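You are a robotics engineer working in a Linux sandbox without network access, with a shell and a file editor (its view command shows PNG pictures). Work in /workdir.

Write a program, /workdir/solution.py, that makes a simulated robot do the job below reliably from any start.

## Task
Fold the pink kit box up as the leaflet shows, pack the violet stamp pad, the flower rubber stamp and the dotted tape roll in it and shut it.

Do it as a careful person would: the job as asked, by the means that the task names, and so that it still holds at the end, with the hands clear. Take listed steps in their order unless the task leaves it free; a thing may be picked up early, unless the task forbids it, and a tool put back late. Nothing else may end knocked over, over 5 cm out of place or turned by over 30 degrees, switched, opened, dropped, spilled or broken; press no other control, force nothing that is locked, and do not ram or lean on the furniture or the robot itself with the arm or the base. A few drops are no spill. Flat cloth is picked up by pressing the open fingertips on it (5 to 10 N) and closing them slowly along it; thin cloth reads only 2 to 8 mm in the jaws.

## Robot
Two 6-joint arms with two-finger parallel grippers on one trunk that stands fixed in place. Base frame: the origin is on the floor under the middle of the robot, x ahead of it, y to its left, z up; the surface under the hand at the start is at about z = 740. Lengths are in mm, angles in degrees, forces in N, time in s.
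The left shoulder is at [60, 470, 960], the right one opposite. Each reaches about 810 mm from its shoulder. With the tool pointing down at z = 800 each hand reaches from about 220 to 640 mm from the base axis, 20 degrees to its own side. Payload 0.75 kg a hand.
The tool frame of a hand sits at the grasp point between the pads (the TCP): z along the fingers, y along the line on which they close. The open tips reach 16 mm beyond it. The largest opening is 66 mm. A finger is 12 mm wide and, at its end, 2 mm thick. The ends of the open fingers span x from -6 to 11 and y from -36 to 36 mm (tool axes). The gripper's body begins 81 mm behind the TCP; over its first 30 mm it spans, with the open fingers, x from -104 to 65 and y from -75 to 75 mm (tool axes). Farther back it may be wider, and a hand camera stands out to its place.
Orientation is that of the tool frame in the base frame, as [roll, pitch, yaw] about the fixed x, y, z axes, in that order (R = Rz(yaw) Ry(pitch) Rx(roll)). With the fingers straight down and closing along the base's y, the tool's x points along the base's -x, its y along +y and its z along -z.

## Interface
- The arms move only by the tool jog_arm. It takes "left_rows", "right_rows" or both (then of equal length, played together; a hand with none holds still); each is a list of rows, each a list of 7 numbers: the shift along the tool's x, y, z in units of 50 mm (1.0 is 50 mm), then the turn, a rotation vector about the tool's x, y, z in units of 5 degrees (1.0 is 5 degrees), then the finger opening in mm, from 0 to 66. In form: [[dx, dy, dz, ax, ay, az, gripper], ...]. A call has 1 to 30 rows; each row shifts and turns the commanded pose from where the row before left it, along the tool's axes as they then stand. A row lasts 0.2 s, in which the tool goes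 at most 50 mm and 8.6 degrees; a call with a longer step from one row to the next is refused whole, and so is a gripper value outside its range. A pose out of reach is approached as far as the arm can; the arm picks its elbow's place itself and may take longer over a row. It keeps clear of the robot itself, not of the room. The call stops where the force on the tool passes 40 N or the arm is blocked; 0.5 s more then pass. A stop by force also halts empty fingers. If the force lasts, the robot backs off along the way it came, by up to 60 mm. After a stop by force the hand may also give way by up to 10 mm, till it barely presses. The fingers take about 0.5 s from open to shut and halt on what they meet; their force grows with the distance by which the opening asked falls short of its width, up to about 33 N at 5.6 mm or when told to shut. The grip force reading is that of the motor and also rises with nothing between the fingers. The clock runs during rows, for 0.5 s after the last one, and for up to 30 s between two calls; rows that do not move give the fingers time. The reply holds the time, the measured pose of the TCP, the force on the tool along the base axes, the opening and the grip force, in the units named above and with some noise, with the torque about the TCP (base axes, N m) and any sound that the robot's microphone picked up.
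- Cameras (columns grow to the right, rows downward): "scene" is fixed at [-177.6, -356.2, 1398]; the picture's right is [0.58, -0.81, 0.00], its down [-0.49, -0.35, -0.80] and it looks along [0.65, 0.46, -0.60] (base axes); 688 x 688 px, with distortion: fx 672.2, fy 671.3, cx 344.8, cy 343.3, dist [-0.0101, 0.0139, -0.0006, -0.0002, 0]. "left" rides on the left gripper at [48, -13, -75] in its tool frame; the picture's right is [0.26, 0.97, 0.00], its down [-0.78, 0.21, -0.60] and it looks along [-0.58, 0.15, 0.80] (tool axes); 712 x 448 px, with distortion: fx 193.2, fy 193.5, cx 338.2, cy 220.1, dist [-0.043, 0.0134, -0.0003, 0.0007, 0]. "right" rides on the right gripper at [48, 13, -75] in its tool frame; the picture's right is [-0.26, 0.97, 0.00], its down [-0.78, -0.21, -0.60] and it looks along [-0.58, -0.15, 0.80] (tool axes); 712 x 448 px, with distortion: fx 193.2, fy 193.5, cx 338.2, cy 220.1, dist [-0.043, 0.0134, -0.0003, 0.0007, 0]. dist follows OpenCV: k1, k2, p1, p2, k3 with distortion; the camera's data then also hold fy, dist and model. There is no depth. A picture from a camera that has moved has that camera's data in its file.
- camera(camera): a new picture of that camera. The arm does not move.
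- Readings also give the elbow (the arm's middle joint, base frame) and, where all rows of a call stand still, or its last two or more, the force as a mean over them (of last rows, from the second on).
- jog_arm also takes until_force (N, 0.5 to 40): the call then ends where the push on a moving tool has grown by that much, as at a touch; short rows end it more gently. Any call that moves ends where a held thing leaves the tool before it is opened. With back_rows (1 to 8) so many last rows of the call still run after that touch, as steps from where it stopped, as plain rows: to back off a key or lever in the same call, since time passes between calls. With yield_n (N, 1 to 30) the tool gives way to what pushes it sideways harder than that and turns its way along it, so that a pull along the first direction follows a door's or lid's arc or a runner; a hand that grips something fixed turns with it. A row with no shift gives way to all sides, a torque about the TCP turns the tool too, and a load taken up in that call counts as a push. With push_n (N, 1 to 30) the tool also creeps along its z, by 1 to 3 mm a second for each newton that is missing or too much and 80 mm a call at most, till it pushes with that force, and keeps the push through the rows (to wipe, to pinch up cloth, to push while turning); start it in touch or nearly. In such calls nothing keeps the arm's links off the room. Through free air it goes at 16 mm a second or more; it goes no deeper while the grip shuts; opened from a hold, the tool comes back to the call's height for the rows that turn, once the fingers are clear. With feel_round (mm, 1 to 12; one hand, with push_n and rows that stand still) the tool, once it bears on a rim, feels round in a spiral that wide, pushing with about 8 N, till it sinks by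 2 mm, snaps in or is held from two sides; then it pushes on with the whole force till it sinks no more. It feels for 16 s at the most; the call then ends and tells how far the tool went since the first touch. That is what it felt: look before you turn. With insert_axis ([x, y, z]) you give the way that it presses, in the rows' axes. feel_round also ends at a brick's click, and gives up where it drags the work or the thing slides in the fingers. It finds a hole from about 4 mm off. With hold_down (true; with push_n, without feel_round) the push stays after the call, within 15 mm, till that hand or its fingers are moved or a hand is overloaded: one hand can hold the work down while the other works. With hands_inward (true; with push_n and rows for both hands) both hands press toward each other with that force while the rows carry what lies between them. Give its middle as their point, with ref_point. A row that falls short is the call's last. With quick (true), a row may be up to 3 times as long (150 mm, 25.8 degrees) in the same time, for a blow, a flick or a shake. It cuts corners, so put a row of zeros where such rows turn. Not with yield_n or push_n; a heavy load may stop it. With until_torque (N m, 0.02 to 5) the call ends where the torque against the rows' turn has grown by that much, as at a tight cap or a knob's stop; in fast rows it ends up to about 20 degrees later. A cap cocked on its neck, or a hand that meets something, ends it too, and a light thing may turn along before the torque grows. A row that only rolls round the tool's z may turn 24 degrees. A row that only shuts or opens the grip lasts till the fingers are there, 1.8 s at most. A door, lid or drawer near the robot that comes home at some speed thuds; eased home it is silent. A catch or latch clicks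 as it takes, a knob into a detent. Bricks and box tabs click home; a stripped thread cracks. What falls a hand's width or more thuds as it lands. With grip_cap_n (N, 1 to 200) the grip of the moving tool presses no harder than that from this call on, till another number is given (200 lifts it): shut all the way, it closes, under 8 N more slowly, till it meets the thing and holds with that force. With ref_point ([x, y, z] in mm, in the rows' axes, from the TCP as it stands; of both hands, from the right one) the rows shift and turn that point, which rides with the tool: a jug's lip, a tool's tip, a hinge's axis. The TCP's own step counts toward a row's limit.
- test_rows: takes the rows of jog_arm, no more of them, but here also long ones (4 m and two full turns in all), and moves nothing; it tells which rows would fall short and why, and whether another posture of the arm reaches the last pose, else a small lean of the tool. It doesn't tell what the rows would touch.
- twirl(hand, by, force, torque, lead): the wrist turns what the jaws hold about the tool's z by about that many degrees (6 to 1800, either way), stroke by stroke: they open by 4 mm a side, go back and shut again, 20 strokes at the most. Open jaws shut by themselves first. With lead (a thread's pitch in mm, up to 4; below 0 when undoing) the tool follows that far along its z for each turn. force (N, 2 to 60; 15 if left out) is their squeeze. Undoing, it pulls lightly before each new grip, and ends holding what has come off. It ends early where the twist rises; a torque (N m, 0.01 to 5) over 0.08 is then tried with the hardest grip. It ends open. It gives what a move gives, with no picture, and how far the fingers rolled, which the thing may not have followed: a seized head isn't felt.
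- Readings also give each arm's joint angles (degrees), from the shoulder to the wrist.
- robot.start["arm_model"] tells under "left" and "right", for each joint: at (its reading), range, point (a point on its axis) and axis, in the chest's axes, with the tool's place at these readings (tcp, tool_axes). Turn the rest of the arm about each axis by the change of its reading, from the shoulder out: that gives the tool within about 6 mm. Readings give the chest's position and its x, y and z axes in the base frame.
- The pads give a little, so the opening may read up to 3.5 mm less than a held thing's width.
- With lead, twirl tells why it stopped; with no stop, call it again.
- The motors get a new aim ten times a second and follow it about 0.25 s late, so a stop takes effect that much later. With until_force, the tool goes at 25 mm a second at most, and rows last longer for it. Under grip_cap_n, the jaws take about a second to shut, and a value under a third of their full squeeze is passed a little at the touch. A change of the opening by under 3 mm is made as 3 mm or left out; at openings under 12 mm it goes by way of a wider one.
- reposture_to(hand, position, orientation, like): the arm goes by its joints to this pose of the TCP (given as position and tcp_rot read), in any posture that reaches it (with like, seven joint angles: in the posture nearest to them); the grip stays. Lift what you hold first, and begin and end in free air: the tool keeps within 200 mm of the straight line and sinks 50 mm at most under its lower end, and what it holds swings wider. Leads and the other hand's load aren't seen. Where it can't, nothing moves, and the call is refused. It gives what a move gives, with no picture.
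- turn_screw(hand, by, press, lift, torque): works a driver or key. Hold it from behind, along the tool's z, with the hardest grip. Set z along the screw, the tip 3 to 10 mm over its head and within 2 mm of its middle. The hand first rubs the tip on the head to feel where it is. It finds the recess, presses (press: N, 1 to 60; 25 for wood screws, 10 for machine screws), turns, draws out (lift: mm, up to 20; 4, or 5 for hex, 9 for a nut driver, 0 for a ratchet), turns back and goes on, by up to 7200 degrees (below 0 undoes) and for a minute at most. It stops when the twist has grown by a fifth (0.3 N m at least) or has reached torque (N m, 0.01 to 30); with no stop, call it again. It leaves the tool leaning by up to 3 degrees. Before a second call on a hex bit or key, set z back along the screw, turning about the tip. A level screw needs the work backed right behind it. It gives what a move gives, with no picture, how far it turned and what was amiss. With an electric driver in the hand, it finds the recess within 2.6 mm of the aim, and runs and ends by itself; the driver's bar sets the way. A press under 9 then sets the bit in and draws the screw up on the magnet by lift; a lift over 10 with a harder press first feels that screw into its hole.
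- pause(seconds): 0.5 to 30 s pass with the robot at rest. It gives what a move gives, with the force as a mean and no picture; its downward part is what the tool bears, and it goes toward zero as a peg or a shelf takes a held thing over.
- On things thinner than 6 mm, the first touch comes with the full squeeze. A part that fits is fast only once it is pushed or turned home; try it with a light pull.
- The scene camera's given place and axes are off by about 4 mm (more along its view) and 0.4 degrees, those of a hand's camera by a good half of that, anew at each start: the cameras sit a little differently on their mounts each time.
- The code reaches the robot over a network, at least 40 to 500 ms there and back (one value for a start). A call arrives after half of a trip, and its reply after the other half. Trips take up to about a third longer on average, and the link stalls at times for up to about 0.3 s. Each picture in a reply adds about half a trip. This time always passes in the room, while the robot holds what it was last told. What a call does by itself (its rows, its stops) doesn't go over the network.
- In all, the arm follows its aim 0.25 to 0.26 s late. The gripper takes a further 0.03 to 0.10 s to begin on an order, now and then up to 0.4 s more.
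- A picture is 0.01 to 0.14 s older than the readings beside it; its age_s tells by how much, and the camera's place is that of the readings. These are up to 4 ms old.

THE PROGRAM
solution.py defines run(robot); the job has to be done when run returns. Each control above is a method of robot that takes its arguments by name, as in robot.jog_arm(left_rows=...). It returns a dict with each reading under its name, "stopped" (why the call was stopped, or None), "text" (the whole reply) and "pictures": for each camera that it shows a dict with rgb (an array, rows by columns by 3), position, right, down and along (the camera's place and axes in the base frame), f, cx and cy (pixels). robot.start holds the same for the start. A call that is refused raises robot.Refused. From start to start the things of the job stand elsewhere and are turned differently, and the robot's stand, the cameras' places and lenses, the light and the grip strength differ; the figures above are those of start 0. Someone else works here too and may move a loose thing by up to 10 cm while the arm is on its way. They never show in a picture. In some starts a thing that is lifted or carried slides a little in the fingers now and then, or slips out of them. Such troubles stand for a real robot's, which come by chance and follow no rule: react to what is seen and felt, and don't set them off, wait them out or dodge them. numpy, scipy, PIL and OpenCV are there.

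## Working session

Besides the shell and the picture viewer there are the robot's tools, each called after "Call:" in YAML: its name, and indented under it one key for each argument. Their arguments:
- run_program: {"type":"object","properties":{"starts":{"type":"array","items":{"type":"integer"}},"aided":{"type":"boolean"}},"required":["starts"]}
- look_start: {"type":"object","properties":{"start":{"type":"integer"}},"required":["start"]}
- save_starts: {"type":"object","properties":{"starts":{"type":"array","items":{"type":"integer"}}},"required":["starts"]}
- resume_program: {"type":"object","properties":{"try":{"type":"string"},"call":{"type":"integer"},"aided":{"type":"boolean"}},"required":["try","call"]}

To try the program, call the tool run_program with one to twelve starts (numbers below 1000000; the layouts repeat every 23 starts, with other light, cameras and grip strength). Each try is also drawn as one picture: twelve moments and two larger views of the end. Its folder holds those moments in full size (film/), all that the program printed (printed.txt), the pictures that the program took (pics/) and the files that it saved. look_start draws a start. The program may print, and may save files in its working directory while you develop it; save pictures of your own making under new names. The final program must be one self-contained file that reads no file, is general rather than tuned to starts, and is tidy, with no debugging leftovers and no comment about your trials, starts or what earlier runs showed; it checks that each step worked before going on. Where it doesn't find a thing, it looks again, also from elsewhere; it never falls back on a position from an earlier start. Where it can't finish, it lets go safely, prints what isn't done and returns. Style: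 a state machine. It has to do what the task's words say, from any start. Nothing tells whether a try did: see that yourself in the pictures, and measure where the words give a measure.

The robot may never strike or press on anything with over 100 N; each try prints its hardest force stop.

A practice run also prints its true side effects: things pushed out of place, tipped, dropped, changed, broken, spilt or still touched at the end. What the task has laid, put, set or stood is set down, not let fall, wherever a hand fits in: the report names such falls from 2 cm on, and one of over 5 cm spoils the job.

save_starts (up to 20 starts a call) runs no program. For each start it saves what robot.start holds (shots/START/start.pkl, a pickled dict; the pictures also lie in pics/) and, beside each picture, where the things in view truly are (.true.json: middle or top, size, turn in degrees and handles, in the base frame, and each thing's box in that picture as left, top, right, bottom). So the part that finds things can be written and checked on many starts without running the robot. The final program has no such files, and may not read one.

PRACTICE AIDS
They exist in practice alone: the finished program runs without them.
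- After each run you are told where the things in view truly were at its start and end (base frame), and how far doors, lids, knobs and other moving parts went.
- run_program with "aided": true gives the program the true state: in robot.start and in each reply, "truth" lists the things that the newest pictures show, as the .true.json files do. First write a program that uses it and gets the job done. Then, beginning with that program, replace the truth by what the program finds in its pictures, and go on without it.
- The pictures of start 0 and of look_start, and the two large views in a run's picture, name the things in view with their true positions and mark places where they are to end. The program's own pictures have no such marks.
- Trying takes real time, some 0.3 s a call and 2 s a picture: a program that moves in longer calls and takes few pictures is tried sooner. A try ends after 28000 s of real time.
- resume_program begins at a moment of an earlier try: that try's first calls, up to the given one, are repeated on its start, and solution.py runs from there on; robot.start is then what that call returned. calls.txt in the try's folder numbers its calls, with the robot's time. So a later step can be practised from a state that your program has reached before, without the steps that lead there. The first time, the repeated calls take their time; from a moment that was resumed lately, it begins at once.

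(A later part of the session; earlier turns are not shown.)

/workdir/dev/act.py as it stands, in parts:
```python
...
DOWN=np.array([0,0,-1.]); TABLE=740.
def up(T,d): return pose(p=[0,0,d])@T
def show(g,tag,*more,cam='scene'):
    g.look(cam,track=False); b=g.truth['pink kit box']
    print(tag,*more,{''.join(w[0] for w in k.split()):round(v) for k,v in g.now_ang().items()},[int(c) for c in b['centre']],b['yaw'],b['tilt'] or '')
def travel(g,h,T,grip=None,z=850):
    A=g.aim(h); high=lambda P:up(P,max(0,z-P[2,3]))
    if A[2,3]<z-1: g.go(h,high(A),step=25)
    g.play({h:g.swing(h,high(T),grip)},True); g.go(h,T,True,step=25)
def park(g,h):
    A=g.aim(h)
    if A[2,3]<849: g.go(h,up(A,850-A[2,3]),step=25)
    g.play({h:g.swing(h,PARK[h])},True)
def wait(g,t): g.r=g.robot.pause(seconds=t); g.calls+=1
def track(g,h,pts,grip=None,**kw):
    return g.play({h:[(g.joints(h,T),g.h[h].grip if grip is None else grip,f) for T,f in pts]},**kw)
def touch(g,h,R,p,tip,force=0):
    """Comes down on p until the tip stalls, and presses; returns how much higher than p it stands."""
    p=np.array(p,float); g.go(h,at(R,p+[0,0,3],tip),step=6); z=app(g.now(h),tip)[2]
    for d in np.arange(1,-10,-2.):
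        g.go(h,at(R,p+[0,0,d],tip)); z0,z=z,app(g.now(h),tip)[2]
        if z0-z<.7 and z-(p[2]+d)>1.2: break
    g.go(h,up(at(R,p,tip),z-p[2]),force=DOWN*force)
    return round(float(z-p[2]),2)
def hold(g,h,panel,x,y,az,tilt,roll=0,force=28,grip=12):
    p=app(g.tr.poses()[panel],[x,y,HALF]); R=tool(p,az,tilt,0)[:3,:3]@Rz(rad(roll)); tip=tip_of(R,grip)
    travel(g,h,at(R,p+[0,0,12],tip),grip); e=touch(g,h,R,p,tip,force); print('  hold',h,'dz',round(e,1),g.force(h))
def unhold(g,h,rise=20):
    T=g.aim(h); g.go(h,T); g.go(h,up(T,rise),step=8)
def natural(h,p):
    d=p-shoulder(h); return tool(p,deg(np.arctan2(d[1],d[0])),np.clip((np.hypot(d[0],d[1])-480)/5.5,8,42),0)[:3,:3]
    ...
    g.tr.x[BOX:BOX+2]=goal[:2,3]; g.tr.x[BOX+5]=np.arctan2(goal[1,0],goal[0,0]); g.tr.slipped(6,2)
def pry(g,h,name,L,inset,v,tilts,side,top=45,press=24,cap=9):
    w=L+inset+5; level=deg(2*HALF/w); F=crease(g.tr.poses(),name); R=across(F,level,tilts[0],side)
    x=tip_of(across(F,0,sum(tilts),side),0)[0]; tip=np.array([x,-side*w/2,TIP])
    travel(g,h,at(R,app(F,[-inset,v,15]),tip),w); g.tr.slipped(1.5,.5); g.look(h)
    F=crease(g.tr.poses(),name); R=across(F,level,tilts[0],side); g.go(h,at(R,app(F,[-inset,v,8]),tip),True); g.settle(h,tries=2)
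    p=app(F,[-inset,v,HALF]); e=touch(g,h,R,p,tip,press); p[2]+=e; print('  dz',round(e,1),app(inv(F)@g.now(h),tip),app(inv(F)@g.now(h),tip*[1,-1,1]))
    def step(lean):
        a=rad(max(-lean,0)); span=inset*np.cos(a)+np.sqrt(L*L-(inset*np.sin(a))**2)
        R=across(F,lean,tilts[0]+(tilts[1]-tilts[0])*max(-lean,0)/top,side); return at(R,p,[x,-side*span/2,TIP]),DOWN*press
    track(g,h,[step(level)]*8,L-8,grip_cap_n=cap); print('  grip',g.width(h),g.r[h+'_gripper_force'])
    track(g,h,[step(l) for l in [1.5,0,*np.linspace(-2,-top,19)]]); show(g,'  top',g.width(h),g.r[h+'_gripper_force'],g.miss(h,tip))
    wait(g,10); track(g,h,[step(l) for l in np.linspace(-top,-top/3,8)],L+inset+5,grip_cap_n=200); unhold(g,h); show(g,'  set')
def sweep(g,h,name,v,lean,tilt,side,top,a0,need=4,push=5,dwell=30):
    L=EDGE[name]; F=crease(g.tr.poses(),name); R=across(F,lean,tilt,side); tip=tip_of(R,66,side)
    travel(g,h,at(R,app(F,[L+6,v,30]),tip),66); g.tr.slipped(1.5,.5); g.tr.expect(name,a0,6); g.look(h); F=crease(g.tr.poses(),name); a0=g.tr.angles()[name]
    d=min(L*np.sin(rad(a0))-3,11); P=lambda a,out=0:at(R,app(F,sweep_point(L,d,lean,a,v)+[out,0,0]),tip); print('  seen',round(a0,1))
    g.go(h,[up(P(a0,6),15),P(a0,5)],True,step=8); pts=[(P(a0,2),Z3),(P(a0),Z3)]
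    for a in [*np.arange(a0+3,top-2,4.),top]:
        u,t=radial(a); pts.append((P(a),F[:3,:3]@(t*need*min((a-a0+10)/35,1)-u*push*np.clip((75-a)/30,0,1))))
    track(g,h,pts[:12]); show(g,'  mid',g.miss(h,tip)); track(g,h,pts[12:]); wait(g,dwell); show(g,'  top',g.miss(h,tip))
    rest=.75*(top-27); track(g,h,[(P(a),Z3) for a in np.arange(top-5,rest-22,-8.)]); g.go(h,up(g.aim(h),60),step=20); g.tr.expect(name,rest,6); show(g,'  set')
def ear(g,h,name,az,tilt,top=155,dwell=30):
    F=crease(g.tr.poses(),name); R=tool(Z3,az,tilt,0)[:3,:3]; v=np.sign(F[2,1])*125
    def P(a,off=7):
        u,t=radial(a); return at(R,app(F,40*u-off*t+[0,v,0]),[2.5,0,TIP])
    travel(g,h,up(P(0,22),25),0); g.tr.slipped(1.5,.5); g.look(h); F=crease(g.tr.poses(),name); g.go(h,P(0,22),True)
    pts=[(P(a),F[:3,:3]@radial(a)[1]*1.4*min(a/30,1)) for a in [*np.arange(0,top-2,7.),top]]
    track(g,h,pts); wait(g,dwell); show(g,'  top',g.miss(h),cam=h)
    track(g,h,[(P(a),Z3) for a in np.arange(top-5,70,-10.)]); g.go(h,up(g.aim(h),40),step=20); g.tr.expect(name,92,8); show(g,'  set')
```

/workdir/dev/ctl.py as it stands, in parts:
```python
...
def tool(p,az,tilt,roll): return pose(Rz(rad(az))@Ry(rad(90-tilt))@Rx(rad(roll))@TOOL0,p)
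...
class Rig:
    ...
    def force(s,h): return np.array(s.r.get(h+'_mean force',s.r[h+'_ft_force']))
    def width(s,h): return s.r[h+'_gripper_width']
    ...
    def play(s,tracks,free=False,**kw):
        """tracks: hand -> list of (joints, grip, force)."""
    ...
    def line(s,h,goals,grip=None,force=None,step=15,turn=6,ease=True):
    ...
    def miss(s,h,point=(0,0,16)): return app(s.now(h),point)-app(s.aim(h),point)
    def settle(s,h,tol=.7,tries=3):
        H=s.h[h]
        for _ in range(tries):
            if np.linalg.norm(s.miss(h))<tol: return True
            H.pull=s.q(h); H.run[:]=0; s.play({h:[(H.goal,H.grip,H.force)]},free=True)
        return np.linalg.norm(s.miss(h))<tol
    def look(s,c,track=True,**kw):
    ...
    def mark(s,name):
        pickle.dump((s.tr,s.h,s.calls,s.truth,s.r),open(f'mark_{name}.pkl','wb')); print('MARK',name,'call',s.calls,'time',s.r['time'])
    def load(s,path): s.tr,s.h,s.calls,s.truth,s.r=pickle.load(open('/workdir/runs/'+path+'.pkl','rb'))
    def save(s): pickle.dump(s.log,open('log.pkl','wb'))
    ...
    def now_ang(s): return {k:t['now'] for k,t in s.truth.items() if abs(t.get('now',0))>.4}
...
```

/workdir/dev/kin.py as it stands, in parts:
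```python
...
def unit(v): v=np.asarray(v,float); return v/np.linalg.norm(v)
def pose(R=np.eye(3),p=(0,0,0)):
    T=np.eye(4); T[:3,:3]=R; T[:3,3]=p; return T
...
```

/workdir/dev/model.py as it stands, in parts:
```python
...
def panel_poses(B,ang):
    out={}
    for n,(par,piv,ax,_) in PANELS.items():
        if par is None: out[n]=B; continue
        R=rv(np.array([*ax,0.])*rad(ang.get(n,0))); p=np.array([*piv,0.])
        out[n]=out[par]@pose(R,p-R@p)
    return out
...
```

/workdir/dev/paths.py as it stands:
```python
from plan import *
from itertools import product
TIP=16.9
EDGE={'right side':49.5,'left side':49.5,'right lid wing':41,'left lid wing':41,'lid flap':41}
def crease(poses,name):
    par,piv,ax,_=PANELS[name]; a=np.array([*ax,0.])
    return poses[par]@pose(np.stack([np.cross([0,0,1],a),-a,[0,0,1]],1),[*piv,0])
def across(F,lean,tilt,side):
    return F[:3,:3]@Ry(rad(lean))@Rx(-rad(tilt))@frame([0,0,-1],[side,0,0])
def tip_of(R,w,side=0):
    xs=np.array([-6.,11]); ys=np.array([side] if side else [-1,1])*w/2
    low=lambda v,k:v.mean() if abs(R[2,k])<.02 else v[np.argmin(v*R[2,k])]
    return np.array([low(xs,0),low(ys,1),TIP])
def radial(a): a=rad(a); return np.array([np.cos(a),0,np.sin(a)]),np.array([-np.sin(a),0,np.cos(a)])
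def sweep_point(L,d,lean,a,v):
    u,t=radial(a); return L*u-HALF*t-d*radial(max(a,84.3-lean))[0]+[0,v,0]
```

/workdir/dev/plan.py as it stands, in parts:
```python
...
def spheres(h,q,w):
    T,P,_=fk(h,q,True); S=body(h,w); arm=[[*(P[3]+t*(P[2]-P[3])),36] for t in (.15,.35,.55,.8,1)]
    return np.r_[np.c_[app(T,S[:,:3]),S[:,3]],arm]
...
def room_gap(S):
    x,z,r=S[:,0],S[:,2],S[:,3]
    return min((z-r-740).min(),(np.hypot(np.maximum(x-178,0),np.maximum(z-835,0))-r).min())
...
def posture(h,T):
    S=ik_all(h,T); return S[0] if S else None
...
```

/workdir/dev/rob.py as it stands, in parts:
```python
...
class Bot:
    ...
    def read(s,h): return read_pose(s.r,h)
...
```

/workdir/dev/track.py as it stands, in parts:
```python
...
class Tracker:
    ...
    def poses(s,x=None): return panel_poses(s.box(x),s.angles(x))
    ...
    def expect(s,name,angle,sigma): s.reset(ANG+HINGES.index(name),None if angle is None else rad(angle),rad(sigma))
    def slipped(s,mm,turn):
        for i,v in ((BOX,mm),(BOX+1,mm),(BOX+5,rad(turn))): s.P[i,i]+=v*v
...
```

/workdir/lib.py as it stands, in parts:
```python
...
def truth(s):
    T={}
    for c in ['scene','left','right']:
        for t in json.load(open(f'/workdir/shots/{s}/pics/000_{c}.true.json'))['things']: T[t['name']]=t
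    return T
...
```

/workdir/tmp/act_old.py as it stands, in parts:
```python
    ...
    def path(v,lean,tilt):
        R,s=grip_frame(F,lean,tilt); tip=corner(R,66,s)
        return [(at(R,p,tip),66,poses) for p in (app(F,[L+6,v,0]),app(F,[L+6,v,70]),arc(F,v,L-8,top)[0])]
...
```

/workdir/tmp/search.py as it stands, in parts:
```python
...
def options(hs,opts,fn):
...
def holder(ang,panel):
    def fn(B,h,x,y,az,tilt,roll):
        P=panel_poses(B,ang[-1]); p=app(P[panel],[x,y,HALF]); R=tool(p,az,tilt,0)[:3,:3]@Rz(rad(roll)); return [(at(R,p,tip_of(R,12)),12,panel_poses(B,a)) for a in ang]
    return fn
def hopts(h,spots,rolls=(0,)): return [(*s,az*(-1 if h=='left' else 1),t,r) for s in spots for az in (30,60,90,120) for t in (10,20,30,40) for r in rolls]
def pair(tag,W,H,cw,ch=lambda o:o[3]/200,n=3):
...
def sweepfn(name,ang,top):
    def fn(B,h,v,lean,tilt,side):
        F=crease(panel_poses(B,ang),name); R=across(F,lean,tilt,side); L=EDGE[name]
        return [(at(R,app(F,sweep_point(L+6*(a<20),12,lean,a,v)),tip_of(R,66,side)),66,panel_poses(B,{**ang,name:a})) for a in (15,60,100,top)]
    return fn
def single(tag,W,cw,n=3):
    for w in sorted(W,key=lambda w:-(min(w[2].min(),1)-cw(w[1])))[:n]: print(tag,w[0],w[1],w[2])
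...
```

```bash
cd /workdir/tmp; cat > s3.py <<'E'
import search
from search import *
def pryfn(name,ang,L,inset,top):
    def fn(B,h,v,t0,t1,side):
        P=panel_poses(B,ang); F=crease(P,name); out=[]
        for k in (0,.25,.5,.75,1):
            R=across(F,3-(top+3)*k,t0+(t1-t0)*k,side); out.append((at(R,app(F,[-inset,v,HALF]),tip_of(R,L+inset,-side)),L+inset,P))
        return out
    return fn
O=lambda vs:[(v,s*a,s*b,side) for v in vs for s in (1,-1) for a in (0,10) for b in (0,10,20,30) for side in (1,-1)]
c=lambda o:(abs(o[1])*2+abs(o[2])+abs(o[1]-o[2]))/200
if __name__=='__main__':
  for yc in (60,100):
    search.YC=yc; print('YC',yc)
    for name in ('left side','right side'): single(f'pry '+name,options(HANDS,O((-50,50)),pryfn(name,{},49.5,10,45)),c,2)
    for name,ang in (('right side',{'left side':28}),('left side',{'right side':82})):
        W=options(['left'],list(product((-45,45),(5,10),(-20,-10,0,10,20),(1,-1))),sweepfn(name,ang,133))
        H=options(['right'],hopts('right',list(product((0,30,-30),(-50,)))),holder([{**ang,name:a} for a in (90,133)],'base'))
        pair('sweep '+name,W,H,lambda o:abs(o[2])/100-o[1]/100,n=2)
    single('pry inner',options(HANDS,O((-50,0,50)),pryfn('wall top',{},54,7,50)),c,2)
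  for yc in (-70,-110):
    search.YC=yc; print('YC',yc); box={n:90 for n in NAMES[1:10]}
    for name,vs in (('left lid wing',(-215,-190)),('right lid wing',(190,215)),('lid flap',(-40,0,40))):
        single('pry '+name,options(['left'],O(vs),pryfn(name,box,41,18,40)),c,1)
        W=options(['left'],list(product(vs,(10,20),(-20,-10,0,10,20),(1,-1))),sweepfn(name,box,160))
        H=options(['right'],hopts('right',list(product((-40,0,40),(140,160)if 'wing' in name else (165,185))),(0,180)),holder([{**box,name:a} for a in (90,160)],'lid'))
        pair('sweep '+name,W,H,lambda o:abs(o[2])/100-o[1]/100,n=1); box={**box,name:95}
  B=pose(p=[385,60,741.4])
  for side in (1,-1):
    for T,w,P in pryfn('wall top',{},54,7,56)(B,'left',0,0,0,side): q=posture('left',T); print(None if q is None else (deg(q),room_gap(spheres('left',q,w))))
E
python3 s3.py
```

```text
YC 60
pry left side left (-50, 0, 0, -1) [ 1.1  1.7 14.3  4. ]
pry left side left (-50, 0, 0, -1) [ 1.1  1.7 14.3  4. ]
pry right side left (50, 10, 0, 1) [0.2 1.7 1.9 4. ]
pry right side left (50, 10, 10, 1) [0.2 1.7 1.9 3.8]
sweep right side 0.58 gap 29 left (45, 5, 20, -1) [0.8 3.3 1.5 7. ] right (-30, -50, 120, 10, 0) [ 0.9  3.6 15.6  6. ]
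sweep right side 0.51 gap 29 left (45, 5, 20, 1) [0.7 3.4 1.5 6.3] right (-30, -50, 120, 10, 0) [ 0.9  3.6 15.6  6. ]
sweep left side 0.91 gap 29 left (-45, 10, 0, -1) [ 1.8  1.1 18.5  7.5] right (30, -50, 90, 30, 0) [1.4 3.3 9.9 3.1]
sweep left side 0.8 gap 32 left (-45, 10, 10, -1) [ 2.5  1.  18.5  7.9] right (30, -50, 90, 40, 0) [1.4 3.  9.5 1.9]
YC 100
pry left side left (-50, 0, 0, 1) [ 1.1  1.7 14.3  4. ]
pry left side left (-50, 0, 0, -1) [ 1.7  1.7 14.3  4. ]
pry right side left (50, 10, 0, 1) [1.1 1.7 1.9 4. ]
pry right side left (50, 0, 0, 1) [0.5 1.7 1.9 4. ]
sweep right side 0.75 gap 33 left (45, 5, 20, -1) [1.4 3.3 1.5 7. ] right (-30, -50, 30, 20, 0) [ 1.2  3.5 18.3  4.9]
sweep right side 0.72 gap 28 left (45, 5, 10, -1) [0.9 3.4 1.6 7.9] right (0, -50, 90, 30, 0) [ 1.2  3.3 12.8  3.8]
sweep left side 0.87 gap 35 left (-45, 10, 0, -1) [ 1.5  1.1 18.5  7.5] right (30, -50, 90, 40, 0) [1.  3.  9.5 1.9]
sweep left side 0.77 gap 32 left (-45, 10, 10, -1) [ 2.4  1.  18.5  7.9] right (30, -50, 90, 40, 0) [1.  3.  9.5 1.9]
YC -70
pry left lid wing left (-215, 0, 0, 1) [ 1.2  2.  14.9  4.9]
sweep left lid wing 0.65 gap 24 left (-215, 10, 0, -1) [ 1.5  2.2 17.4  7.6] right (0, 140, 90, 40, 180) [ 1.2  2.8 12.4  1.8]
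pry right lid wing left (215, 10, 0, 1) [1.2 2.  3.1 4.3]
sweep right lid wing 0.75 gap 30 left (215, 10, 20, 1) [1.2 3.  1.9 7.1] right (-40, 140, 30, 30, 0) [ 1.5  3.3 21.1  3.2]
pry lid flap left (0, 0, 0, 1) [ 1.   2.  10.2  3.9]
sweep lid flap 1.0 gap 37 left (-40, 20, 0, 1) [1.7 2.8 6.8 6.5] right (-40, 165, 30, 40, 0) [ 1.3  3.  21.7  1.8]
YC -110
pry left lid wing left (-215, 0, 0, 1) [ 1.1  2.  14.9  4.9]
sweep left lid wing 0.84 gap 28 left (-215, 10, 0, -1) [ 1.8  2.2 17.4  7.6] right (40, 140, 90, 40, 0) [1.1 3.  8.6 1.2]
pry right lid wing left (215, 10, 0, 1) [0.6 2.  3.1 4.3]
sweep right lid wing 0.47 gap 41 left (215, 10, 20, -1) [0.6 2.9 1.9 7.4] right (-40, 140, 30, 10, 180) [ 1.1  3.5 18.7  4.6]
pry lid flap left (40, 0, 10, 1) [ 1.3  2.  14.4  1.2]
sweep lid flap 1.05 gap 37 left (-40, 20, 0, 1) [1.8 2.8 6.8 6.5] right (-40, 165, 30, 30, 180) [ 1.5  2.6 21.3  3.2]
None
(array([  57.7,   73.1,   22.5,    6.5,   74.6, -123.5]), np.float64(28.686718672139136))
(array([  54.6,   56.9,   57.4,   21.2,   45.5, -137.6]), np.float64(22.914901998906657))
(array([  51.4,   51.6,   73.7,   52.6,   31.2, -169.2]), np.float64(15.290084929873615))
(array([ 48.2,  51.4,  83.5,  94.1,  33.6, 148.5]), np.float64(6.314804839964836))
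None
(array([57.3, 77.2, 14.3,  6.4, 78.7, 56.5]), np.float64(28.686718672139136))
(array([54.2, 57.6, 56. , 21.1, 46.4, 42.2]), np.float64(22.914901998906885))
(array([51. , 52.2, 72.6, 51.9, 31.8, 11.3]), np.float64(15.290084929873615))
(array([ 47.8,  51.8,  82.4,  92.9,  33.9, -30.4]), np.float64(6.31480483996495))
```

```bash
cd /workdir/tmp; cat > s4.py <<'E'
from s3 import *
S={'left side':82,'right side':82}; E={n:90 for n in NAMES[3:7]}
for yc,h in ((130,'left'),(-30,'right')):
    search.YC=yc
    for tag,a in (('flat',{}),('sides',S),('ears',{**S,**E})): single(f'{yc} pry inner '+tag,options([h],O((-50,-20,0,20)),pryfn('wall top',a,54,7,52)),c,2)
search.YC=130
for name in ('left side','right side'): single(f'pry '+name,options(['left'],O((-45,0,45)),pryfn(name,{},49.5,10,45)),c,4)
for name,ang in (('right side',{'left side':28}),('left side',{'right side':82})):
    W=options(['left'],list(product((-45,45),(5,10),(-20,-10,0,10,20),(1,-1))),sweepfn(name,ang,133))
    H=options(['right'],hopts('right',list(product((0,30,-30),(-50,)))),holder([{**ang,name:a} for a in (90,133)],'base'))
    pair('sweep '+name,W,H,lambda o:abs(o[2])/100-o[1]/100,n=3)
E
python3 s4.py
```

```text
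130 pry inner flat left (-50, -10, 0, -1) [ 0.7  1.3 14.5  2.8]
130 pry inner flat left (-50, 0, 0, -1) [ 0.3  1.3 14.5  2.8]
130 pry inner sides left (-50, -10, 0, -1) [ 0.7  1.3 14.5  1.6]
130 pry inner sides left (-50, 0, 0, -1) [ 0.3  1.3 14.5  1.6]
130 pry inner ears left (-50, -10, 0, -1) [ 0.7  1.3 14.5  1.6]
130 pry inner ears left (-50, 0, 0, -1) [ 0.3  1.3 14.5  1.6]
-30 pry inner flat right (-50, 0, -20, 1) [ 1.2  1.2 18.5  2.2]
-30 pry inner flat right (-50, 0, -20, -1) [ 1.2  1.2 15.4  2.2]
-30 pry inner sides right (-20, 0, -20, 1) [ 0.9  1.2 15.6  1.3]
-30 pry inner sides right (-20, -10, -20, 1) [ 0.9  1.2 16.9  1.3]
-30 pry inner ears right (-20, 0, -20, 1) [ 0.9  1.2 15.6  1.3]
-30 pry inner ears right (-20, -10, -20, 1) [ 0.9  1.2 16.9  1.3]
pry left side left (-45, 0, 0, 1) [ 1.3  1.7 14.3  4. ]
pry left side left (-45, 0, 0, -1) [ 1.5  1.7 14.3  4. ]
pry left side left (-45, 0, 0, 1) [ 1.3  1.7 14.3  4. ]
pry left side left (-45, 0, 0, -1) [ 1.5  1.7 14.3  4. ]
pry right side left (45, 0, 0, 1) [1.  1.7 1.9 4. ]
pry right side left (45, 0, 0, 1) [1.  1.7 1.9 4. ]
pry right side left (45, 0, -10, 1) [1.  1.7 1.9 3.8]
pry right side left (45, 0, -20, 1) [1.  1.6 1.9 3.4]
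sweep right side 0.83 gap 31 left (45, 5, 0, -1) [0.9 3.4 1.7 7.4] right (-30, -50, 30, 30, 0) [ 1.1  3.3 20.2  3.1]
sweep right side 0.8 gap 42 left (45, 5, 10, -1) [1.3 3.4 1.6 7.9] right (-30, -50, 30, 30, 0) [ 1.1  3.3 20.2  3.1]
sweep right side 0.75 gap 40 left (45, 5, 10, 1) [1.2 3.5 1.6 7.4] right (-30, -50, 30, 40, 0) [ 1.3  3.  20.7  1.3]
sweep left side 0.65 gap 25 left (-45, 5, 0, 1) [ 1.   2.  17.9  8.2] right (0, -50, 90, 40, 0) [ 0.9  3.  12.4  2.9]
sweep left side 0.33 gap 23 left (-45, 5, 10, 1) [ 0.6  1.9 17.9  7.4] right (0, -50, 90, 40, 0) [ 0.9  3.  12.4  2.9]
sweep left side 0.31 gap 27 left (-45, 5, -10, 1) [ 0.6  1.9 17.9  7.9] right (-30, -50, 90, 40, 0) [ 1.1  3.  15.3  1.2]
```

```bash
cd /workdir; python3 - <<'E'
s=open('dev/act.py').read()
s=s.replace("""    wait(g,10); track(g,h,[step(l) for l in np.linspace(-top,-top/3,8)],L+inset+5,grip_cap_n=200); unhold(g,h); show(g,'  set')
""","""    wait(g,10); track(g,h,[(step(l)[0],DOWN*press*k) for l,k in zip(np.linspace(-top,12-top,5),(.8,.6,.4,.3,.2))])
    g.play({h:g.line(h,[up(g.aim(h),d) for d in (2,4,6,9,14,25,40)],grip=w)},grip_cap_n=200); show(g,'  set'); g.tr.expect(name,g.truth.get(name,{}).get('now'),4)
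""")
s=s.replace("press=24,cap=9","press=21,cap=9").replace("force=28,grip=12","force=24,grip=12")
s=s.replace("def sweep(g,h,name,v,lean,tilt,side,top,a0,","def sweep(g,h,name,v,lean,tilt,side,top,").replace("g.tr.expect(name,a0,6); g.look(h)","g.look(h)")
s=s.replace("track(g,h,pts[:12]); show(g,'  mid',g.miss(h,tip)); track(g,h,pts[12:]);","track(g,h,pts);")
s+='''def shift(g,h,y,spot=(0,0),force=9):
    B=g.B(); p=app(B,[*spot,HALF]); tip=np.array([11,0,TIP]); R=natural(h,p); d=np.array([0,y-B[1,3],0])
    travel(g,h,at(R,p+[0,0,12],tip),8); p[2]+=touch(g,h,R,p,tip,force)
    track(g,h,[(at(natural(h,p+d*t),p+d*t,tip),force*(DOWN+.35*unit(d))) for t in np.linspace(0,1,int(abs(d[1])/8)+2)[1:]]); unhold(g,h)
    g.tr.x[BOX:BOX+2]+=d[:2]; g.tr.slipped(6,2); park(g,h); g.look('scene'); print('  shifted',g.tr.x[BOX:BOX+3],round(deg(g.tr.x[BOX+5]),1))
'''
open('dev/act.py','w').write(s)
E
cat > solution.py <<'E'
import sys; sys.path.insert(0,'/workdir/dev')
from act import *
def run(robot):
    g=Rig(robot)
    try: work(g)
    finally: g.save()
def work(g):
    g.load('022_start4/mark_placed'); shift(g,'left',130)
    pry(g,'left','right side',49.5,10,45,(0,0),1)
    hold(g,'right','base',-30,-50,30,30); sweep(g,'left','right side',45,5,10,-1,133); park(g,'left'); unhold(g,'right'); park(g,'right'); g.mark('far')
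    shift(g,'left',-25)
    pry(g,'right','left side',49.5,10,50,(0,10),1); park(g,'right')
    hold(g,'left','base',30,50,-90,30); sweep(g,'right','left side',45,10,0,1,133); g.mark('near')
    ear(g,'right','left front ear',90,10); g.mark('ear1')
E
```

```text
(no output)
```

Call:
resume_program:
  try: "022_start4"
  call: 57
  aided: true

```text
start 4: the program ran to its end; ended at 445 s after 113 calls; force stops 0; side effects: kit box is still touched; picture: runs/025_start4/film.png
truly, at the start (base frame, mm): pink kit box middle [392.0, 9.0, 741.0], turned -3.0 degrees; violet stamp pad middle [444.0, -259.0, 748.0], turned 48.0 degrees; pink kit box inside top [392.0, 10.0, 743.0], turned -3.0 degrees; flower rubber stamp middle [455.0, -347.0, 749.0], turned 93.0 degrees; dotted tape roll middle [534.0, -282.0, 749.0], turned 161.0 degrees; pink kit box inner wall middle [385.0, -143.0, 741.0], turned to -0.0 degrees (shut 90.0, open 0.0); pink kit box left side middle [276.0, 14.0, 741.0], turned to 0.0 degrees (shut 90.0, open 0.0); pink kit box back wall middle [396.0, 105.0, 741.0], turned to -0.0 degrees (shut 90.0, open 0.0); pink kit box wall top middle [387.0, -115.0, 741.0], turned to -0.0 degrees (shut 90.0, open 0.0); pink kit box left back ear middle [280.0, 109.0, 741.0], turned to 0.0 degrees (shut 90.0, open 0.0); pink kit box front wall middle [388.0, -87.0, 741.0], turned to -0.0 degrees (shut 90.0, open 0.0); pink kit box left front ear middle [272.0, -84.0, 741.0], turned to -0.0 degrees (shut 90.0, open 0.0); pink kit box right side middle [508.0, 4.0, 741.0], turned to 0.0 degrees (shut 90.0, open 0.0); pink kit box right back ear middle [512.0, 99.0, 741.0], turned to 0.0 degrees (shut 90.0, open 0.0); pink kit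 box lid middle [400.0, 196.0, 741.0], turned to -0.0 degrees (shut 90.0, open 0.0); pink kit box left lid wing middle [295.0, 203.0, 741.0], turned to 0.0 degrees (shut 90.0, open 0.0)
truly, at the end (base frame, mm): pink kit box middle [398.0, 1.0, 741.0], turned -1.0 degrees; violet stamp pad middle [444.0, -259.0, 748.0], turned 48.0 degrees; pink kit box inside top [398.0, 2.0, 743.0], turned -1.0 degrees; flower rubber stamp middle [455.0, -347.0, 749.0], turned 93.0 degrees; dotted tape roll middle [534.0, -282.0, 749.0], turned 161.0 degrees; pink kit box back wall middle [400.0, 97.0, 742.0], turned to 0.0 degrees (shut 90.0, open 0.0); pink kit box left front ear middle [300.0, -95.0, 766.0], turned to 1.6 degrees (shut 90.0, open 0.0); pink kit box right side middle [514.0, -2.0, 742.0], turned to 1.7 degrees (shut 90.0, open 0.0); pink kit box right back ear middle [516.0, 93.0, 743.0], turned to 1.3 degrees (shut 90.0, open 0.0); pink kit box front wall middle [396.0, -96.0, 741.0], turned to -0.0 degrees (shut 90.0, open 0.0); pink kit box left side middle [302.0, 3.0, 766.0], turned to 78.3 degrees (shut 90.0, open 0.0); pink kit box wall top middle [395.0, -124.0, 742.0], turned to 0.1 degrees (shut 90.0, open 0.0); pink kit box left back ear middle [303.0, 98.0, 765.0], turned to -1.1 degrees (shut 90.0, open 0.0); pink kit box inner wall middle [395.0, -151.0, 742.0], turned to 1.2 degrees (shut 90.0, open 0.0); pink kit box lid middle [402.0, 188.0, 742.0], turned to -0.0 degrees (shut 90.0, open 0.0); pink kit box right front ear middle [512.0, -100.0, 742.0], turned to -0.0 degrees (shut 90.0, open 0.0)
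truly, parts that move: pink kit box inner wall turns from 90 (shut) to 0 (open) degrees: -0 at the start, -0 to 1.2 on the way, 1.2 at the end; pink kit box left side turns from 90 (shut) to 0 (open) degrees: 0 at the start, 0 to 131.9 on the way, 78.3 at the end; pink kit box back wall turns from 90 (shut) to 0 (open) degrees: -0 at the start, -0 to 0.1 on the way, 0 at the end; pink kit box wall top turns from 90 (shut) to 0 (open) degrees: -0 at the start, -0 to 0.1 on the way, 0.1 at the end; pink kit box left back ear turns from 90 (shut) to 0 (open) degrees: 0 at the start, -1.1 to 0 on the way, -1.1 at the end; pink kit box front wall turns from 90 (shut) to 0 (open) degrees: -0 at the start, -0 to 0.4 on the way, -0 at the end; pink kit box left front ear turns from 90 (shut) to 0 (open) degrees: -0 at the start, -0.3 to 1.6 on the way, 1.6 at the end; pink kit box right side turns from 90 (shut) to 0 (open) degrees: 0 at the start, 0 to 1.7 on the way, 1.7 at the end
  shifted [386.7  99.7 740.9] -0.1
  dz 1.8 [-7.9 43.8  1.8] [56.6 43.8 -0.7]
  grip 54.7 7.4
  top 40.7 0.1 [-4.7  1.8 -5.6] {'rs': 2} [381, 105, 741] 1.0 
  set {'rs': 2} [380, 104, 742] 1.0 
  hold right dz -0.7 [ 5.7 10.6 21.9]
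  seen 1.0
  top [-7.9 -3.2  0.2] {'rs': 2} [380, 104, 741] 1.0 
  set {'rs': 2} [380, 104, 741] 1.0 
MARK far call 112 time 262.8
  shifted [391.7  -9.4 741. ] -1.4
  dz -0.8 [-8.9 51.1  0.5] [55.5 50.7 -2.5]
  grip 57.4 7.3
  top 47.9 4.9 [-7.1 -0.9 -3.2] {'ls': 49, 'rs': 2} [390, -3, 742] -1.0 
   STOPPED 139 stopped in row 5 (right hand): the held thing left the tool; the commanded pose is now the measured 
  set {'ls': 24, 'rs': 2} [398, -1, 742] -1.0 
  hold left dz -0.6 [-1.9 -1.8 22.7]
  seen 30.1
  top [ 3.4 -0.8 -1. ] {'ls': 132, 'rs': 2} [398, -1, 741] -1.0 
  set {'ls': 78, 'rs': 2} [398, -1, 741] -1.0 
MARK near call 160 time 397.0
  top [-4.9  4.5 -2.7] {'iw': 1, 'lbe': -1, 'ls': 111, 'rbe': 1, 'rs': 2, 'lfe': 2} [398, 1, 741] -1.0 
  set {'iw': 1, 'lbe': -1, 'ls': 78, 'rbe': 1, 'rs': 2, 'lfe': 2} [398, 1, 741] -1.0 
MARK ear1 call 170 time 444.3
```

```bash
cd /workdir; ls runs/025_start4/*.jpg | sed 's/.*\///' | tr '\n' ' '; cat mont.py; cd runs/025_start4; python3 ../../mont.py 2 712 $(ls v*left.jpg | head -1) $(ls v*right.jpg | tail -2) $(ls v*scene.jpg | tail -1); ls ../../tmp/v.png tmp 2>&1 | tail -1
```

```text
v0070_scene.jpg v0073_left.jpg v0083_scene.jpg v0087_scene.jpg v0099_left.jpg v0104_scene.jpg v0107_scene.jpg v0125_scene.jpg v0128_right.jpg v0137_scene.jpg v0141_scene.jpg v0153_right.jpg v0157_scene.jpg v0160_scene.jpg v0163_right.jpg v0167_right.jpg v0170_scene.jpg import sys,glob,cv2,numpy as np
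# mont.py cols width files...
cols=int(sys.argv[1]); w=int(sys.argv[2]); ims=[]
for f in sys.argv[3:]:
    im=cv2.imread(f); h=int(w*448/712); k=min(w/im.shape[1],h/im.shape[0]); im=cv2.resize(im,None,fx=k,fy=k,interpolation=cv2.INTER_AREA if k<1 else cv2.INTER_CUBIC)
    if f.endswith('png'): im=(255*(im/255.)**.75).astype(np.uint8)
    c=np.zeros((h,w,3),np.uint8); c[:im.shape[0],:im.shape[1]]=im[:h,:w]; cv2.putText(c,f.split('/')[-1][:-4],(3,h-5),0,.5,(0,255,255),1); ims.append(c)
while len(ims)%cols: ims.append(0*ims[0])
cv2.imwrite('/workdir/tmp/v.png',np.vstack([np.hstack(ims[i:i+cols]) for i in range(0,len(ims),cols)]))
../../tmp/v.png
```

View /workdir/tmp/v.png

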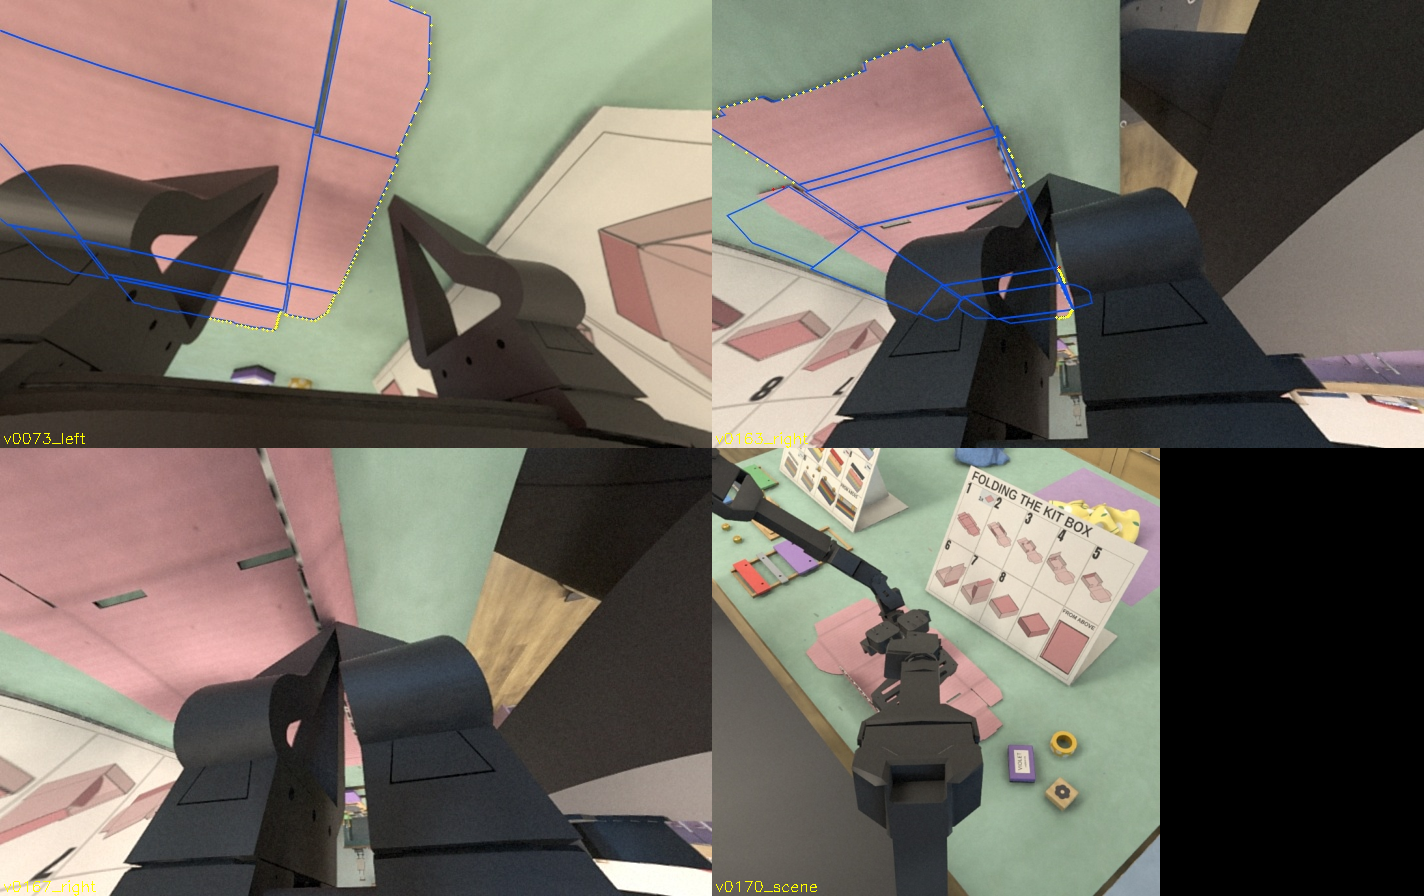

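```bash
cd /workdir; cat > solution.py <<'E'
import sys; sys.path.insert(0,'/workdir/dev')
from act import *
def run(robot):
    g=Rig(robot)
    try: work(g)
    finally: g.save()
def work(g):
    g.load('025_start4/mark_near'); h='right'; g.tr.expect('right side',2,2); g.tr.expect('left side',78,2)
    F=crease(g.tr.poses(),'left side'); R=across(F,10,0,1); tip=tip_of(R,66,1); P=lambda u,z=12:at(R,app(F,[u,68.3+48,z]),tip)
    travel(g,h,P(12,60),66); g.go(h,P(12),True)
    for u in (4,1,-2,-5,-8,-12,-17,-24):
        g.go(h,P(u)); g.look(h,track=False); print(u,app(inv(F)@g.now(h),tip),g.force(h),g.now_ang())
    wait(g,10); g.look(h,track=False); print(g.now_ang()); g.go(h,P(10)); g.look(h,track=False); print(g.now_ang())
E
```

```text
(no output)
```

Call:
resume_program:
  try: "025_start4"
  call: 160
  aided: true

```text
start 4: the program ran to its end; ended at 429 s after 23 calls; force stops 0; side effects: kit box is still touched; picture: runs/026_start4/film.png
truly, at the start (base frame, mm): pink kit box middle [392.0, 9.0, 741.0], turned -3.0 degrees; violet stamp pad middle [444.0, -259.0, 748.0], turned 48.0 degrees; pink kit box inside top [392.0, 10.0, 743.0], turned -3.0 degrees; flower rubber stamp middle [455.0, -347.0, 749.0], turned 93.0 degrees; dotted tape roll middle [534.0, -282.0, 749.0], turned 161.0 degrees; pink kit box inner wall middle [385.0, -143.0, 741.0], turned to -0.0 degrees (shut 90.0, open 0.0); pink kit box left side middle [276.0, 14.0, 741.0], turned to 0.0 degrees (shut 90.0, open 0.0); pink kit box back wall middle [396.0, 105.0, 741.0], turned to -0.0 degrees (shut 90.0, open 0.0); pink kit box wall top middle [387.0, -115.0, 741.0], turned to -0.0 degrees (shut 90.0, open 0.0); pink kit box left back ear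 middle [280.0, 109.0, 741.0], turned to 0.0 degrees (shut 90.0, open 0.0); pink kit box front wall middle [388.0, -87.0, 741.0], turned to -0.0 degrees (shut 90.0, open 0.0); pink kit box left front ear middle [272.0, -84.0, 741.0], turned to -0.0 degrees (shut 90.0, open 0.0); pink kit box right side middle [508.0, 4.0, 741.0], turned to 0.0 degrees (shut 90.0, open 0.0); pink kit box right back ear middle [512.0, 99.0, 741.0], turned to 0.0 degrees (shut 90.0, open 0.0); pink kit box lid middle [400.0, 196.0, 741.0], turned to -0.0 degrees (shut 90.0, open 0.0); pink kit box left lid wing middle [295.0, 203.0, 741.0], turned to 0.0 degrees (shut 90.0, open 0.0)
truly, at the end (base frame, mm): pink kit box middle [398.0, -1.0, 741.0], turned -1.0 degrees; violet stamp pad middle [444.0, -259.0, 748.0], turned 48.0 degrees; pink kit box inside top [398.0, 1.0, 743.0], turned -1.0 degrees; flower rubber stamp middle [455.0, -347.0, 749.0], turned 93.0 degrees; dotted tape roll middle [534.0, -282.0, 749.0], turned 161.0 degrees; pink kit box left front ear middle [307.0, -96.0, 767.0], turned to 14.7 degrees (shut 90.0, open 0.0); pink kit box back wall middle [400.0, 96.0, 741.0], turned to 0.0 degrees (shut 90.0, open 0.0); pink kit box wall top middle [396.0, -125.0, 742.0], turned to -0.0 degrees (shut 90.0, open 0.0); pink kit box front wall middle [396.0, -97.0, 742.0], turned to 0.3 degrees (shut 90.0, open 0.0); pink kit box inner wall middle [396.0, -152.0, 742.0], turned to -0.0 degrees (shut 90.0, open 0.0); pink kit box right side middle [514.0, -2.0, 742.0], turned to 1.7 degrees (shut 90.0, open 0.0); pink kit box right back ear middle [515.0, 93.0, 742.0], turned to 0.0 degrees (shut 90.0, open 0.0); pink kit box left side middle [302.0, 1.0, 766.0], turned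 to 78.4 degrees (shut 90.0, open 0.0); pink kit box left back ear middle [303.0, 97.0, 765.0], turned to 0.0 degrees (shut 90.0, open 0.0); pink kit box lid middle [401.0, 187.0, 742.0], turned to -0.0 degrees (shut 90.0, open 0.0); pink kit box right front ear middle [512.0, -100.0, 742.0], turned to -0.0 degrees (shut 90.0, open 0.0)
truly, parts that move: pink kit box inner wall turns from 90 (shut) to 0 (open) degrees: -0 at the start, -0 to -0 on the way, -0 at the end; pink kit box left side turns from 90 (shut) to 0 (open) degrees: 0 at the start, 0 to 131.9 on the way, 78.4 at the end; pink kit box back wall turns from 90 (shut) to 0 (open) degrees: -0 at the start, -0 to 0.1 on the way, 0 at the end; pink kit box wall top turns from 90 (shut) to 0 (open) degrees: -0 at the start, -0 to -0 on the way, -0 at the end; pink kit box left back ear turns from 90 (shut) to 0 (open) degrees: 0 at the start, 0 to 0 on the way, 0 at the end; pink kit box front wall turns from 90 (shut) to 0 (open) degrees: -0 at the start, -0 to 0.4 on the way, 0.3 at the end; pink kit box left front ear turns from 90 (shut) to 0 (open) degrees: -0 at the start, -0.3 to 30 on the way, 14.7 at the end; pink kit box right side turns from 90 (shut) to 0 (open) degrees: 0 at the start, 0 to 1.7 on the way, 1.7 at the end
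4 [  3.2 115.1  11.9] [-5.5 -6.9  1.4] {'left side': 78.3, 'right side': 1.7}
1 [  1.1 114.9  11.6] [-5.6 -6.7  2.5] {'left side': 78.3, 'right side': 1.7, 'left front ear': 2.1}
-2 [ -1.4 115.1  11.2] [-6.1 -6.2  2. ] {'left side': 78.3, 'right side': 1.7, 'left front ear': 4.5}
-5 [ -4.1 115.2  11.8] [-6.3 -7.5  2. ] {'left side': 78.3, 'right side': 1.7, 'left front ear': 8.5}
-8 [ -6.9 114.4  11.9] [-7.5 -6.8  1.7] {'left side': 78.3, 'right side': 1.7, 'left front ear': 11.8}
-12 [-10.4 113.7  11.2] [-7.3 -7.2  2.5] {'left side': 80.7, 'right side': 1.7, 'left front ear': 15.4}
-17 [-15.6 114.9  10.6] [-7.6 -6.7  1.6] {'left side': 82.2, 'right side': 1.7, 'left front ear': 21.1}
-24 [-22.7 115.5  11.6] [-7.3 -7.8  2.4] {'left side': 84.3, 'right side': 1.7, 'left front ear': 28.1}
{'left side': 84.7, 'right side': 1.7, 'left front ear': 30.0}
{'left side': 78.4, 'right side': 1.7, 'left front ear': 14.7}
```

```bash
cd /workdir; python3 - <<'E'
s=open('dev/act.py').read()
a=s.index("def pry("); b=s.index("def sweep(")
s=s[:a]+'''def pry(g,h,name,L,inset,v,tilts,side,top=45,press=22,cap=9,dwell=10):
    w=L+inset+5; level=deg(2*HALF/w)-.6; F=crease(g.tr.poses(),name); R=across(F,level,tilts[0],side)
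    x=tip_of(across(F,0,sum(tilts),side),0)[0]; tip=np.array([x,-side*w/2,TIP])
    travel(g,h,at(R,app(F,[-inset,v,15]),tip),w); g.tr.slipped(1.5,.5); g.look(h)
    F=crease(g.tr.poses(),name); R=across(F,level,tilts[0],side); g.go(h,at(R,app(F,[-inset,v,8]),tip),True); g.settle(h,tries=2)
    p=app(F,[-inset,v,HALF]); e=touch(g,h,R,p,tip,12); p[2]+=e
    def step(lean,force=press):
        a=rad(max(-lean,0)); span=inset*np.cos(a)+np.sqrt(L*L-(inset*np.sin(a))**2)
        R=across(F,lean,tilts[0]+(tilts[1]-tilts[0])*max(-lean,0)/top,side); return at(R,p,[x,-side*span/2,TIP]),DOWN*force
    track(g,h,[step(l,12) for l in [level]*4+list(np.linspace(level,-1.5,16))],L-8,grip_cap_n=cap)
    u=lambda:app(inv(F)@g.now(h),[[x,k*side*g.width(h)/2,TIP] for k in (-1,1)]).ravel()
    print('  dz',e,'grip',g.width(h),g.r[h+'_gripper_force'],u())
    for seg in np.array_split(np.linspace(-3,-top,20),2): track(g,h,[step(l) for l in seg]); print('   ',g.width(h),g.r[h+'_gripper_force'],u(),g.force(h))
    wait(g,dwell); show(g,'  top',g.width(h),u()); track(g,h,[step(l,press*k) for l,k in zip(np.linspace(-top,12-top,5),(.8,.6,.4,.3,.2))])
    g.play({h:g.line(h,[up(g.aim(h),d) for d in (1,3,6,9,14,25,40)],grip=w)},grip_cap_n=200); show(g,'  set'); g.tr.expect(name,g.truth.get(name,{}).get('now'),4)
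'''+s[b:]
open('dev/act.py','w').write(s)
E
cat > solution.py <<'E'
import sys; sys.path.insert(0,'/workdir/dev')
from act import *
def run(robot):
    g=Rig(robot)
    try: work(g)
    finally: g.save()
def work(g):
    g.load('022_start4/mark_placed'); h='left'; p0=np.array([350,20,742.8])
    for tilt,roll,force,step in ((15,0,9,8),(15,180,9,8),(0,0,9,8),(15,0,20,8),(15,0,9,3)):
        R=tool(p0,-75,tilt,0)[:3,:3]@Rz(rad(roll)); tip=tip_of(R,8); p=p0.copy()
        if roll: R=tool(p0,-75+180,-tilt,0)[:3,:3]@Rz(rad(0)); R=Rz(rad(-50))@R
        travel(g,h,at(R,p+[0,0,12],tip),8); e=touch(g,h,R,p,tip,force); p[2]+=e; a=app(g.now(h),tip); y=g.truth['pink kit box']['centre'][1]
        g.go(h,at(R,p+[0,40,0],tip),force=force*(DOWN+[0,.35,0]),step=step); d=app(g.now(h),tip)-a; f=g.force(h); unhold(g,h); g.look('scene',track=False)
        print(tilt,roll,force,step,'dz',e,d,f,g.truth['pink kit box']['centre'][1]-y); p0[1]+=30
    park(g,h); b=g.truth['pink kit box']; g.tr.x[BOX:BOX+2]=b['centre'][:2]; g.tr.slipped(6,2); g.look('scene'); g.mark('A')
    pry(g,'left','right side',49.5,10,45,(0,0),1); g.mark('pried')
E
```

```text
(no output)
```

Call:
resume_program:
  try: "022_start4"
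  call: 57
  aided: true

```text
start 4: the program ran to its end; ended at 245 s after 81 calls; force stops 0; side effects: none; picture: runs/027_start4/film.png
truly, at the start (base frame, mm): pink kit box middle [392.0, 9.0, 741.0], turned -3.0 degrees; violet stamp pad middle [444.0, -259.0, 748.0], turned 48.0 degrees; pink kit box inside top [392.0, 10.0, 743.0], turned -3.0 degrees; flower rubber stamp middle [455.0, -347.0, 749.0], turned 93.0 degrees; dotted tape roll middle [534.0, -282.0, 749.0], turned 161.0 degrees; pink kit box inner wall middle [385.0, -143.0, 741.0], turned to -0.0 degrees (shut 90.0, open 0.0); pink kit box left side middle [276.0, 14.0, 741.0], turned to 0.0 degrees (shut 90.0, open 0.0); pink kit box back wall middle [396.0, 105.0, 741.0], turned to -0.0 degrees (shut 90.0, open 0.0); pink kit box wall top middle [387.0, -115.0, 741.0], turned to -0.0 degrees (shut 90.0, open 0.0); pink kit box left back ear middle [280.0, 109.0, 741.0], turned to 0.0 degrees (shut 90.0, open 0.0); pink kit box front wall middle [388.0, -87.0, 741.0], turned to -0.0 degrees (shut 90.0, open 0.0); pink kit box left front ear middle [272.0, -84.0, 741.0], turned to -0.0 degrees (shut 90.0, open 0.0); pink kit box right side middle [508.0, 4.0, 741.0], turned to 0.0 degrees (shut 90.0, open 0.0); pink kit box right back ear middle [512.0, 99.0, 741.0], turned to 0.0 degrees (shut 90.0, open 0.0); pink kit box lid middle [400.0, 196.0, 741.0], turned to -0.0 degrees (shut 90.0, open 0.0); pink kit box left lid wing middle [295.0, 203.0, 741.0], turned to 0.0 degrees (shut 90.0, open 0.0)
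truly, at the end (base frame, mm): pink kit box middle [380.0, 155.0, 742.0], turned -8.0 degrees; violet stamp pad middle [444.0, -259.0, 748.0], turned 48.0 degrees; pink kit box inside top [380.0, 157.0, 743.0], turned -8.0 degrees; flower rubber stamp middle [455.0, -347.0, 749.0], turned 93.0 degrees; dotted tape roll middle [534.0, -282.0, 749.0], turned 161.0 degrees; pink kit box right side middle [495.0, 138.0, 745.0], turned to 7.9 degrees (shut 90.0, open 0.0); pink kit box right back ear middle [508.0, 233.0, 745.0], turned to 0.0 degrees (shut 90.0, open 0.0); pink kit box back wall middle [394.0, 250.0, 742.0], turned to 0.0 degrees (shut 90.0, open 0.0); pink kit box right front ear middle [481.0, 42.0, 745.0], turned to 0.0 degrees (shut 90.0, open 0.0); pink kit box right lid wing middle [512.0, 328.0, 742.0], turned to 0.0 degrees (shut 90.0, open 0.0); pink kit box lid middle [407.0, 340.0, 742.0], turned to -0.0 degrees (shut 90.0, open 0.0); pink kit box front wall middle [366.0, 60.0, 742.0], turned to 0.1 degrees (shut 90.0, open 0.0); pink kit box wall top middle [362.0, 32.0, 742.0], turned to 0.0 degrees (shut 90.0, open 0.0); pink kit box inner wall middle [358.0, 5.0, 742.0], turned to -0.0 degrees (shut 90.0, open 0.0); pink kit box left side middle [265.0, 172.0, 742.0], turned to 0.0 degrees (shut 90.0, open 0.0); pink kit box left back ear middle [279.0, 266.0, 742.0], turned to 0.0 degrees (shut 90.0, open 0.0)
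truly, parts that move: pink kit box inner wall turns from 90 (shut) to 0 (open) degrees: -0 at the start, -0 to -0 on the way, -0 at the end; pink kit box left side turns from 90 (shut) to 0 (open) degrees: 0 at the start, 0 to 0 on the way, 0 at the end; pink kit box back wall turns from 90 (shut) to 0 (open) degrees: -0 at the start, -0 to -0 on the way, 0 at the end; pink kit box wall top turns from 90 (shut) to 0 (open) degrees: -0 at the start, -0 to -0 on the way, 0 at the end; pink kit box left back ear turns from 90 (shut) to 0 (open) degrees: 0 at the start, 0 to 0 on the way, 0 at the end; pink kit box front wall turns from 90 (shut) to 0 (open) degrees: -0 at the start, -0 to 0.1 on the way, 0.1 at the end; pink kit box left front ear turns from 90 (shut) to 0 (open) degrees: -0 at the start, -0 to -0 on the way, 0 at the end; pink kit box right side turns from 90 (shut) to 0 (open) degrees: 0 at the start, 0 to 7.9 on the way, 7.9 at the end
15 0 9 8 dz -0.81 [ 0.4 42.  -0. ] [ 4.8 -9.5  3.6] 32.0
15 180 9 8 dz 0.74 [-1.7 43.9  0.2] [ 4.4 -8.7  1.2] 34.0
0 0 9 8 dz -0.35 [-0.5 40.3 -0.1] [ 4.1 -9.3  3.4] 32.0
15 0 20 8 dz -0.94 [-1.7 42.3  0.2] [  3.6 -10.1  12.3] 35.0
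15 0 9 3 dz -1.01 [ 0.2 39.2  0.4] [ 4.3 -7.1  2.6] 32.0
MARK A call 118 time 200.7
  dz 0.07 grip 56.6 7.9 [-8.5 46.6  1.4 48.1 47.1  3. ]
    49.0 0.1 [-7.9 47.1  2.6 37.3 47.5 21.5] [ 0.3 -1.7  8.6]
    39.1 0.1 [-8.3 47.2  2.6 19.8 47.3 29.7] [ 0.1 -0.8 19.6]
  top 38.8 [-8.4 47.2  2.5 19.4 47.1 29.6] {'rs': 8} [382, 155, 741] -8.0 
  set {'rs': 8} [380, 155, 742] -8.0 
MARK pried call 138 time 244.8
```

```bash
cd /workdir; python3 - <<'E'
s=open('dev/act.py').read()
s=s.replace("""    for seg in np.array_split(np.linspace(-3,-top,20),2): track(g,h,[step(l) for l in seg]); print('   ',g.width(h),g.r[h+'_gripper_force'],u(),g.force(h))
""","""    for seg in np.array_split(np.linspace(-3,-top,24),6): track(g,h,[step(l) for l in seg]); g.look(h,track=False); print('   ',g.width(h),g.r[h+'_gripper_force'],u(),g.force(h),g.now_ang())
""").replace("press=22,cap=9","press=24,cap=14")
open('dev/act.py','w').write(s)
E
cat > solution.py <<'E'
import sys; sys.path.insert(0,'/workdir/dev')
from act import *
def run(robot):
    g=Rig(robot)
    try: work(g)
    finally: g.save()
def work(g):
    g.load('027_start4/mark_A')
    pry(g,'left','right side',49.5,10,45,(0,0),1); g.mark('pried')
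E
```

```text
(no output)
```

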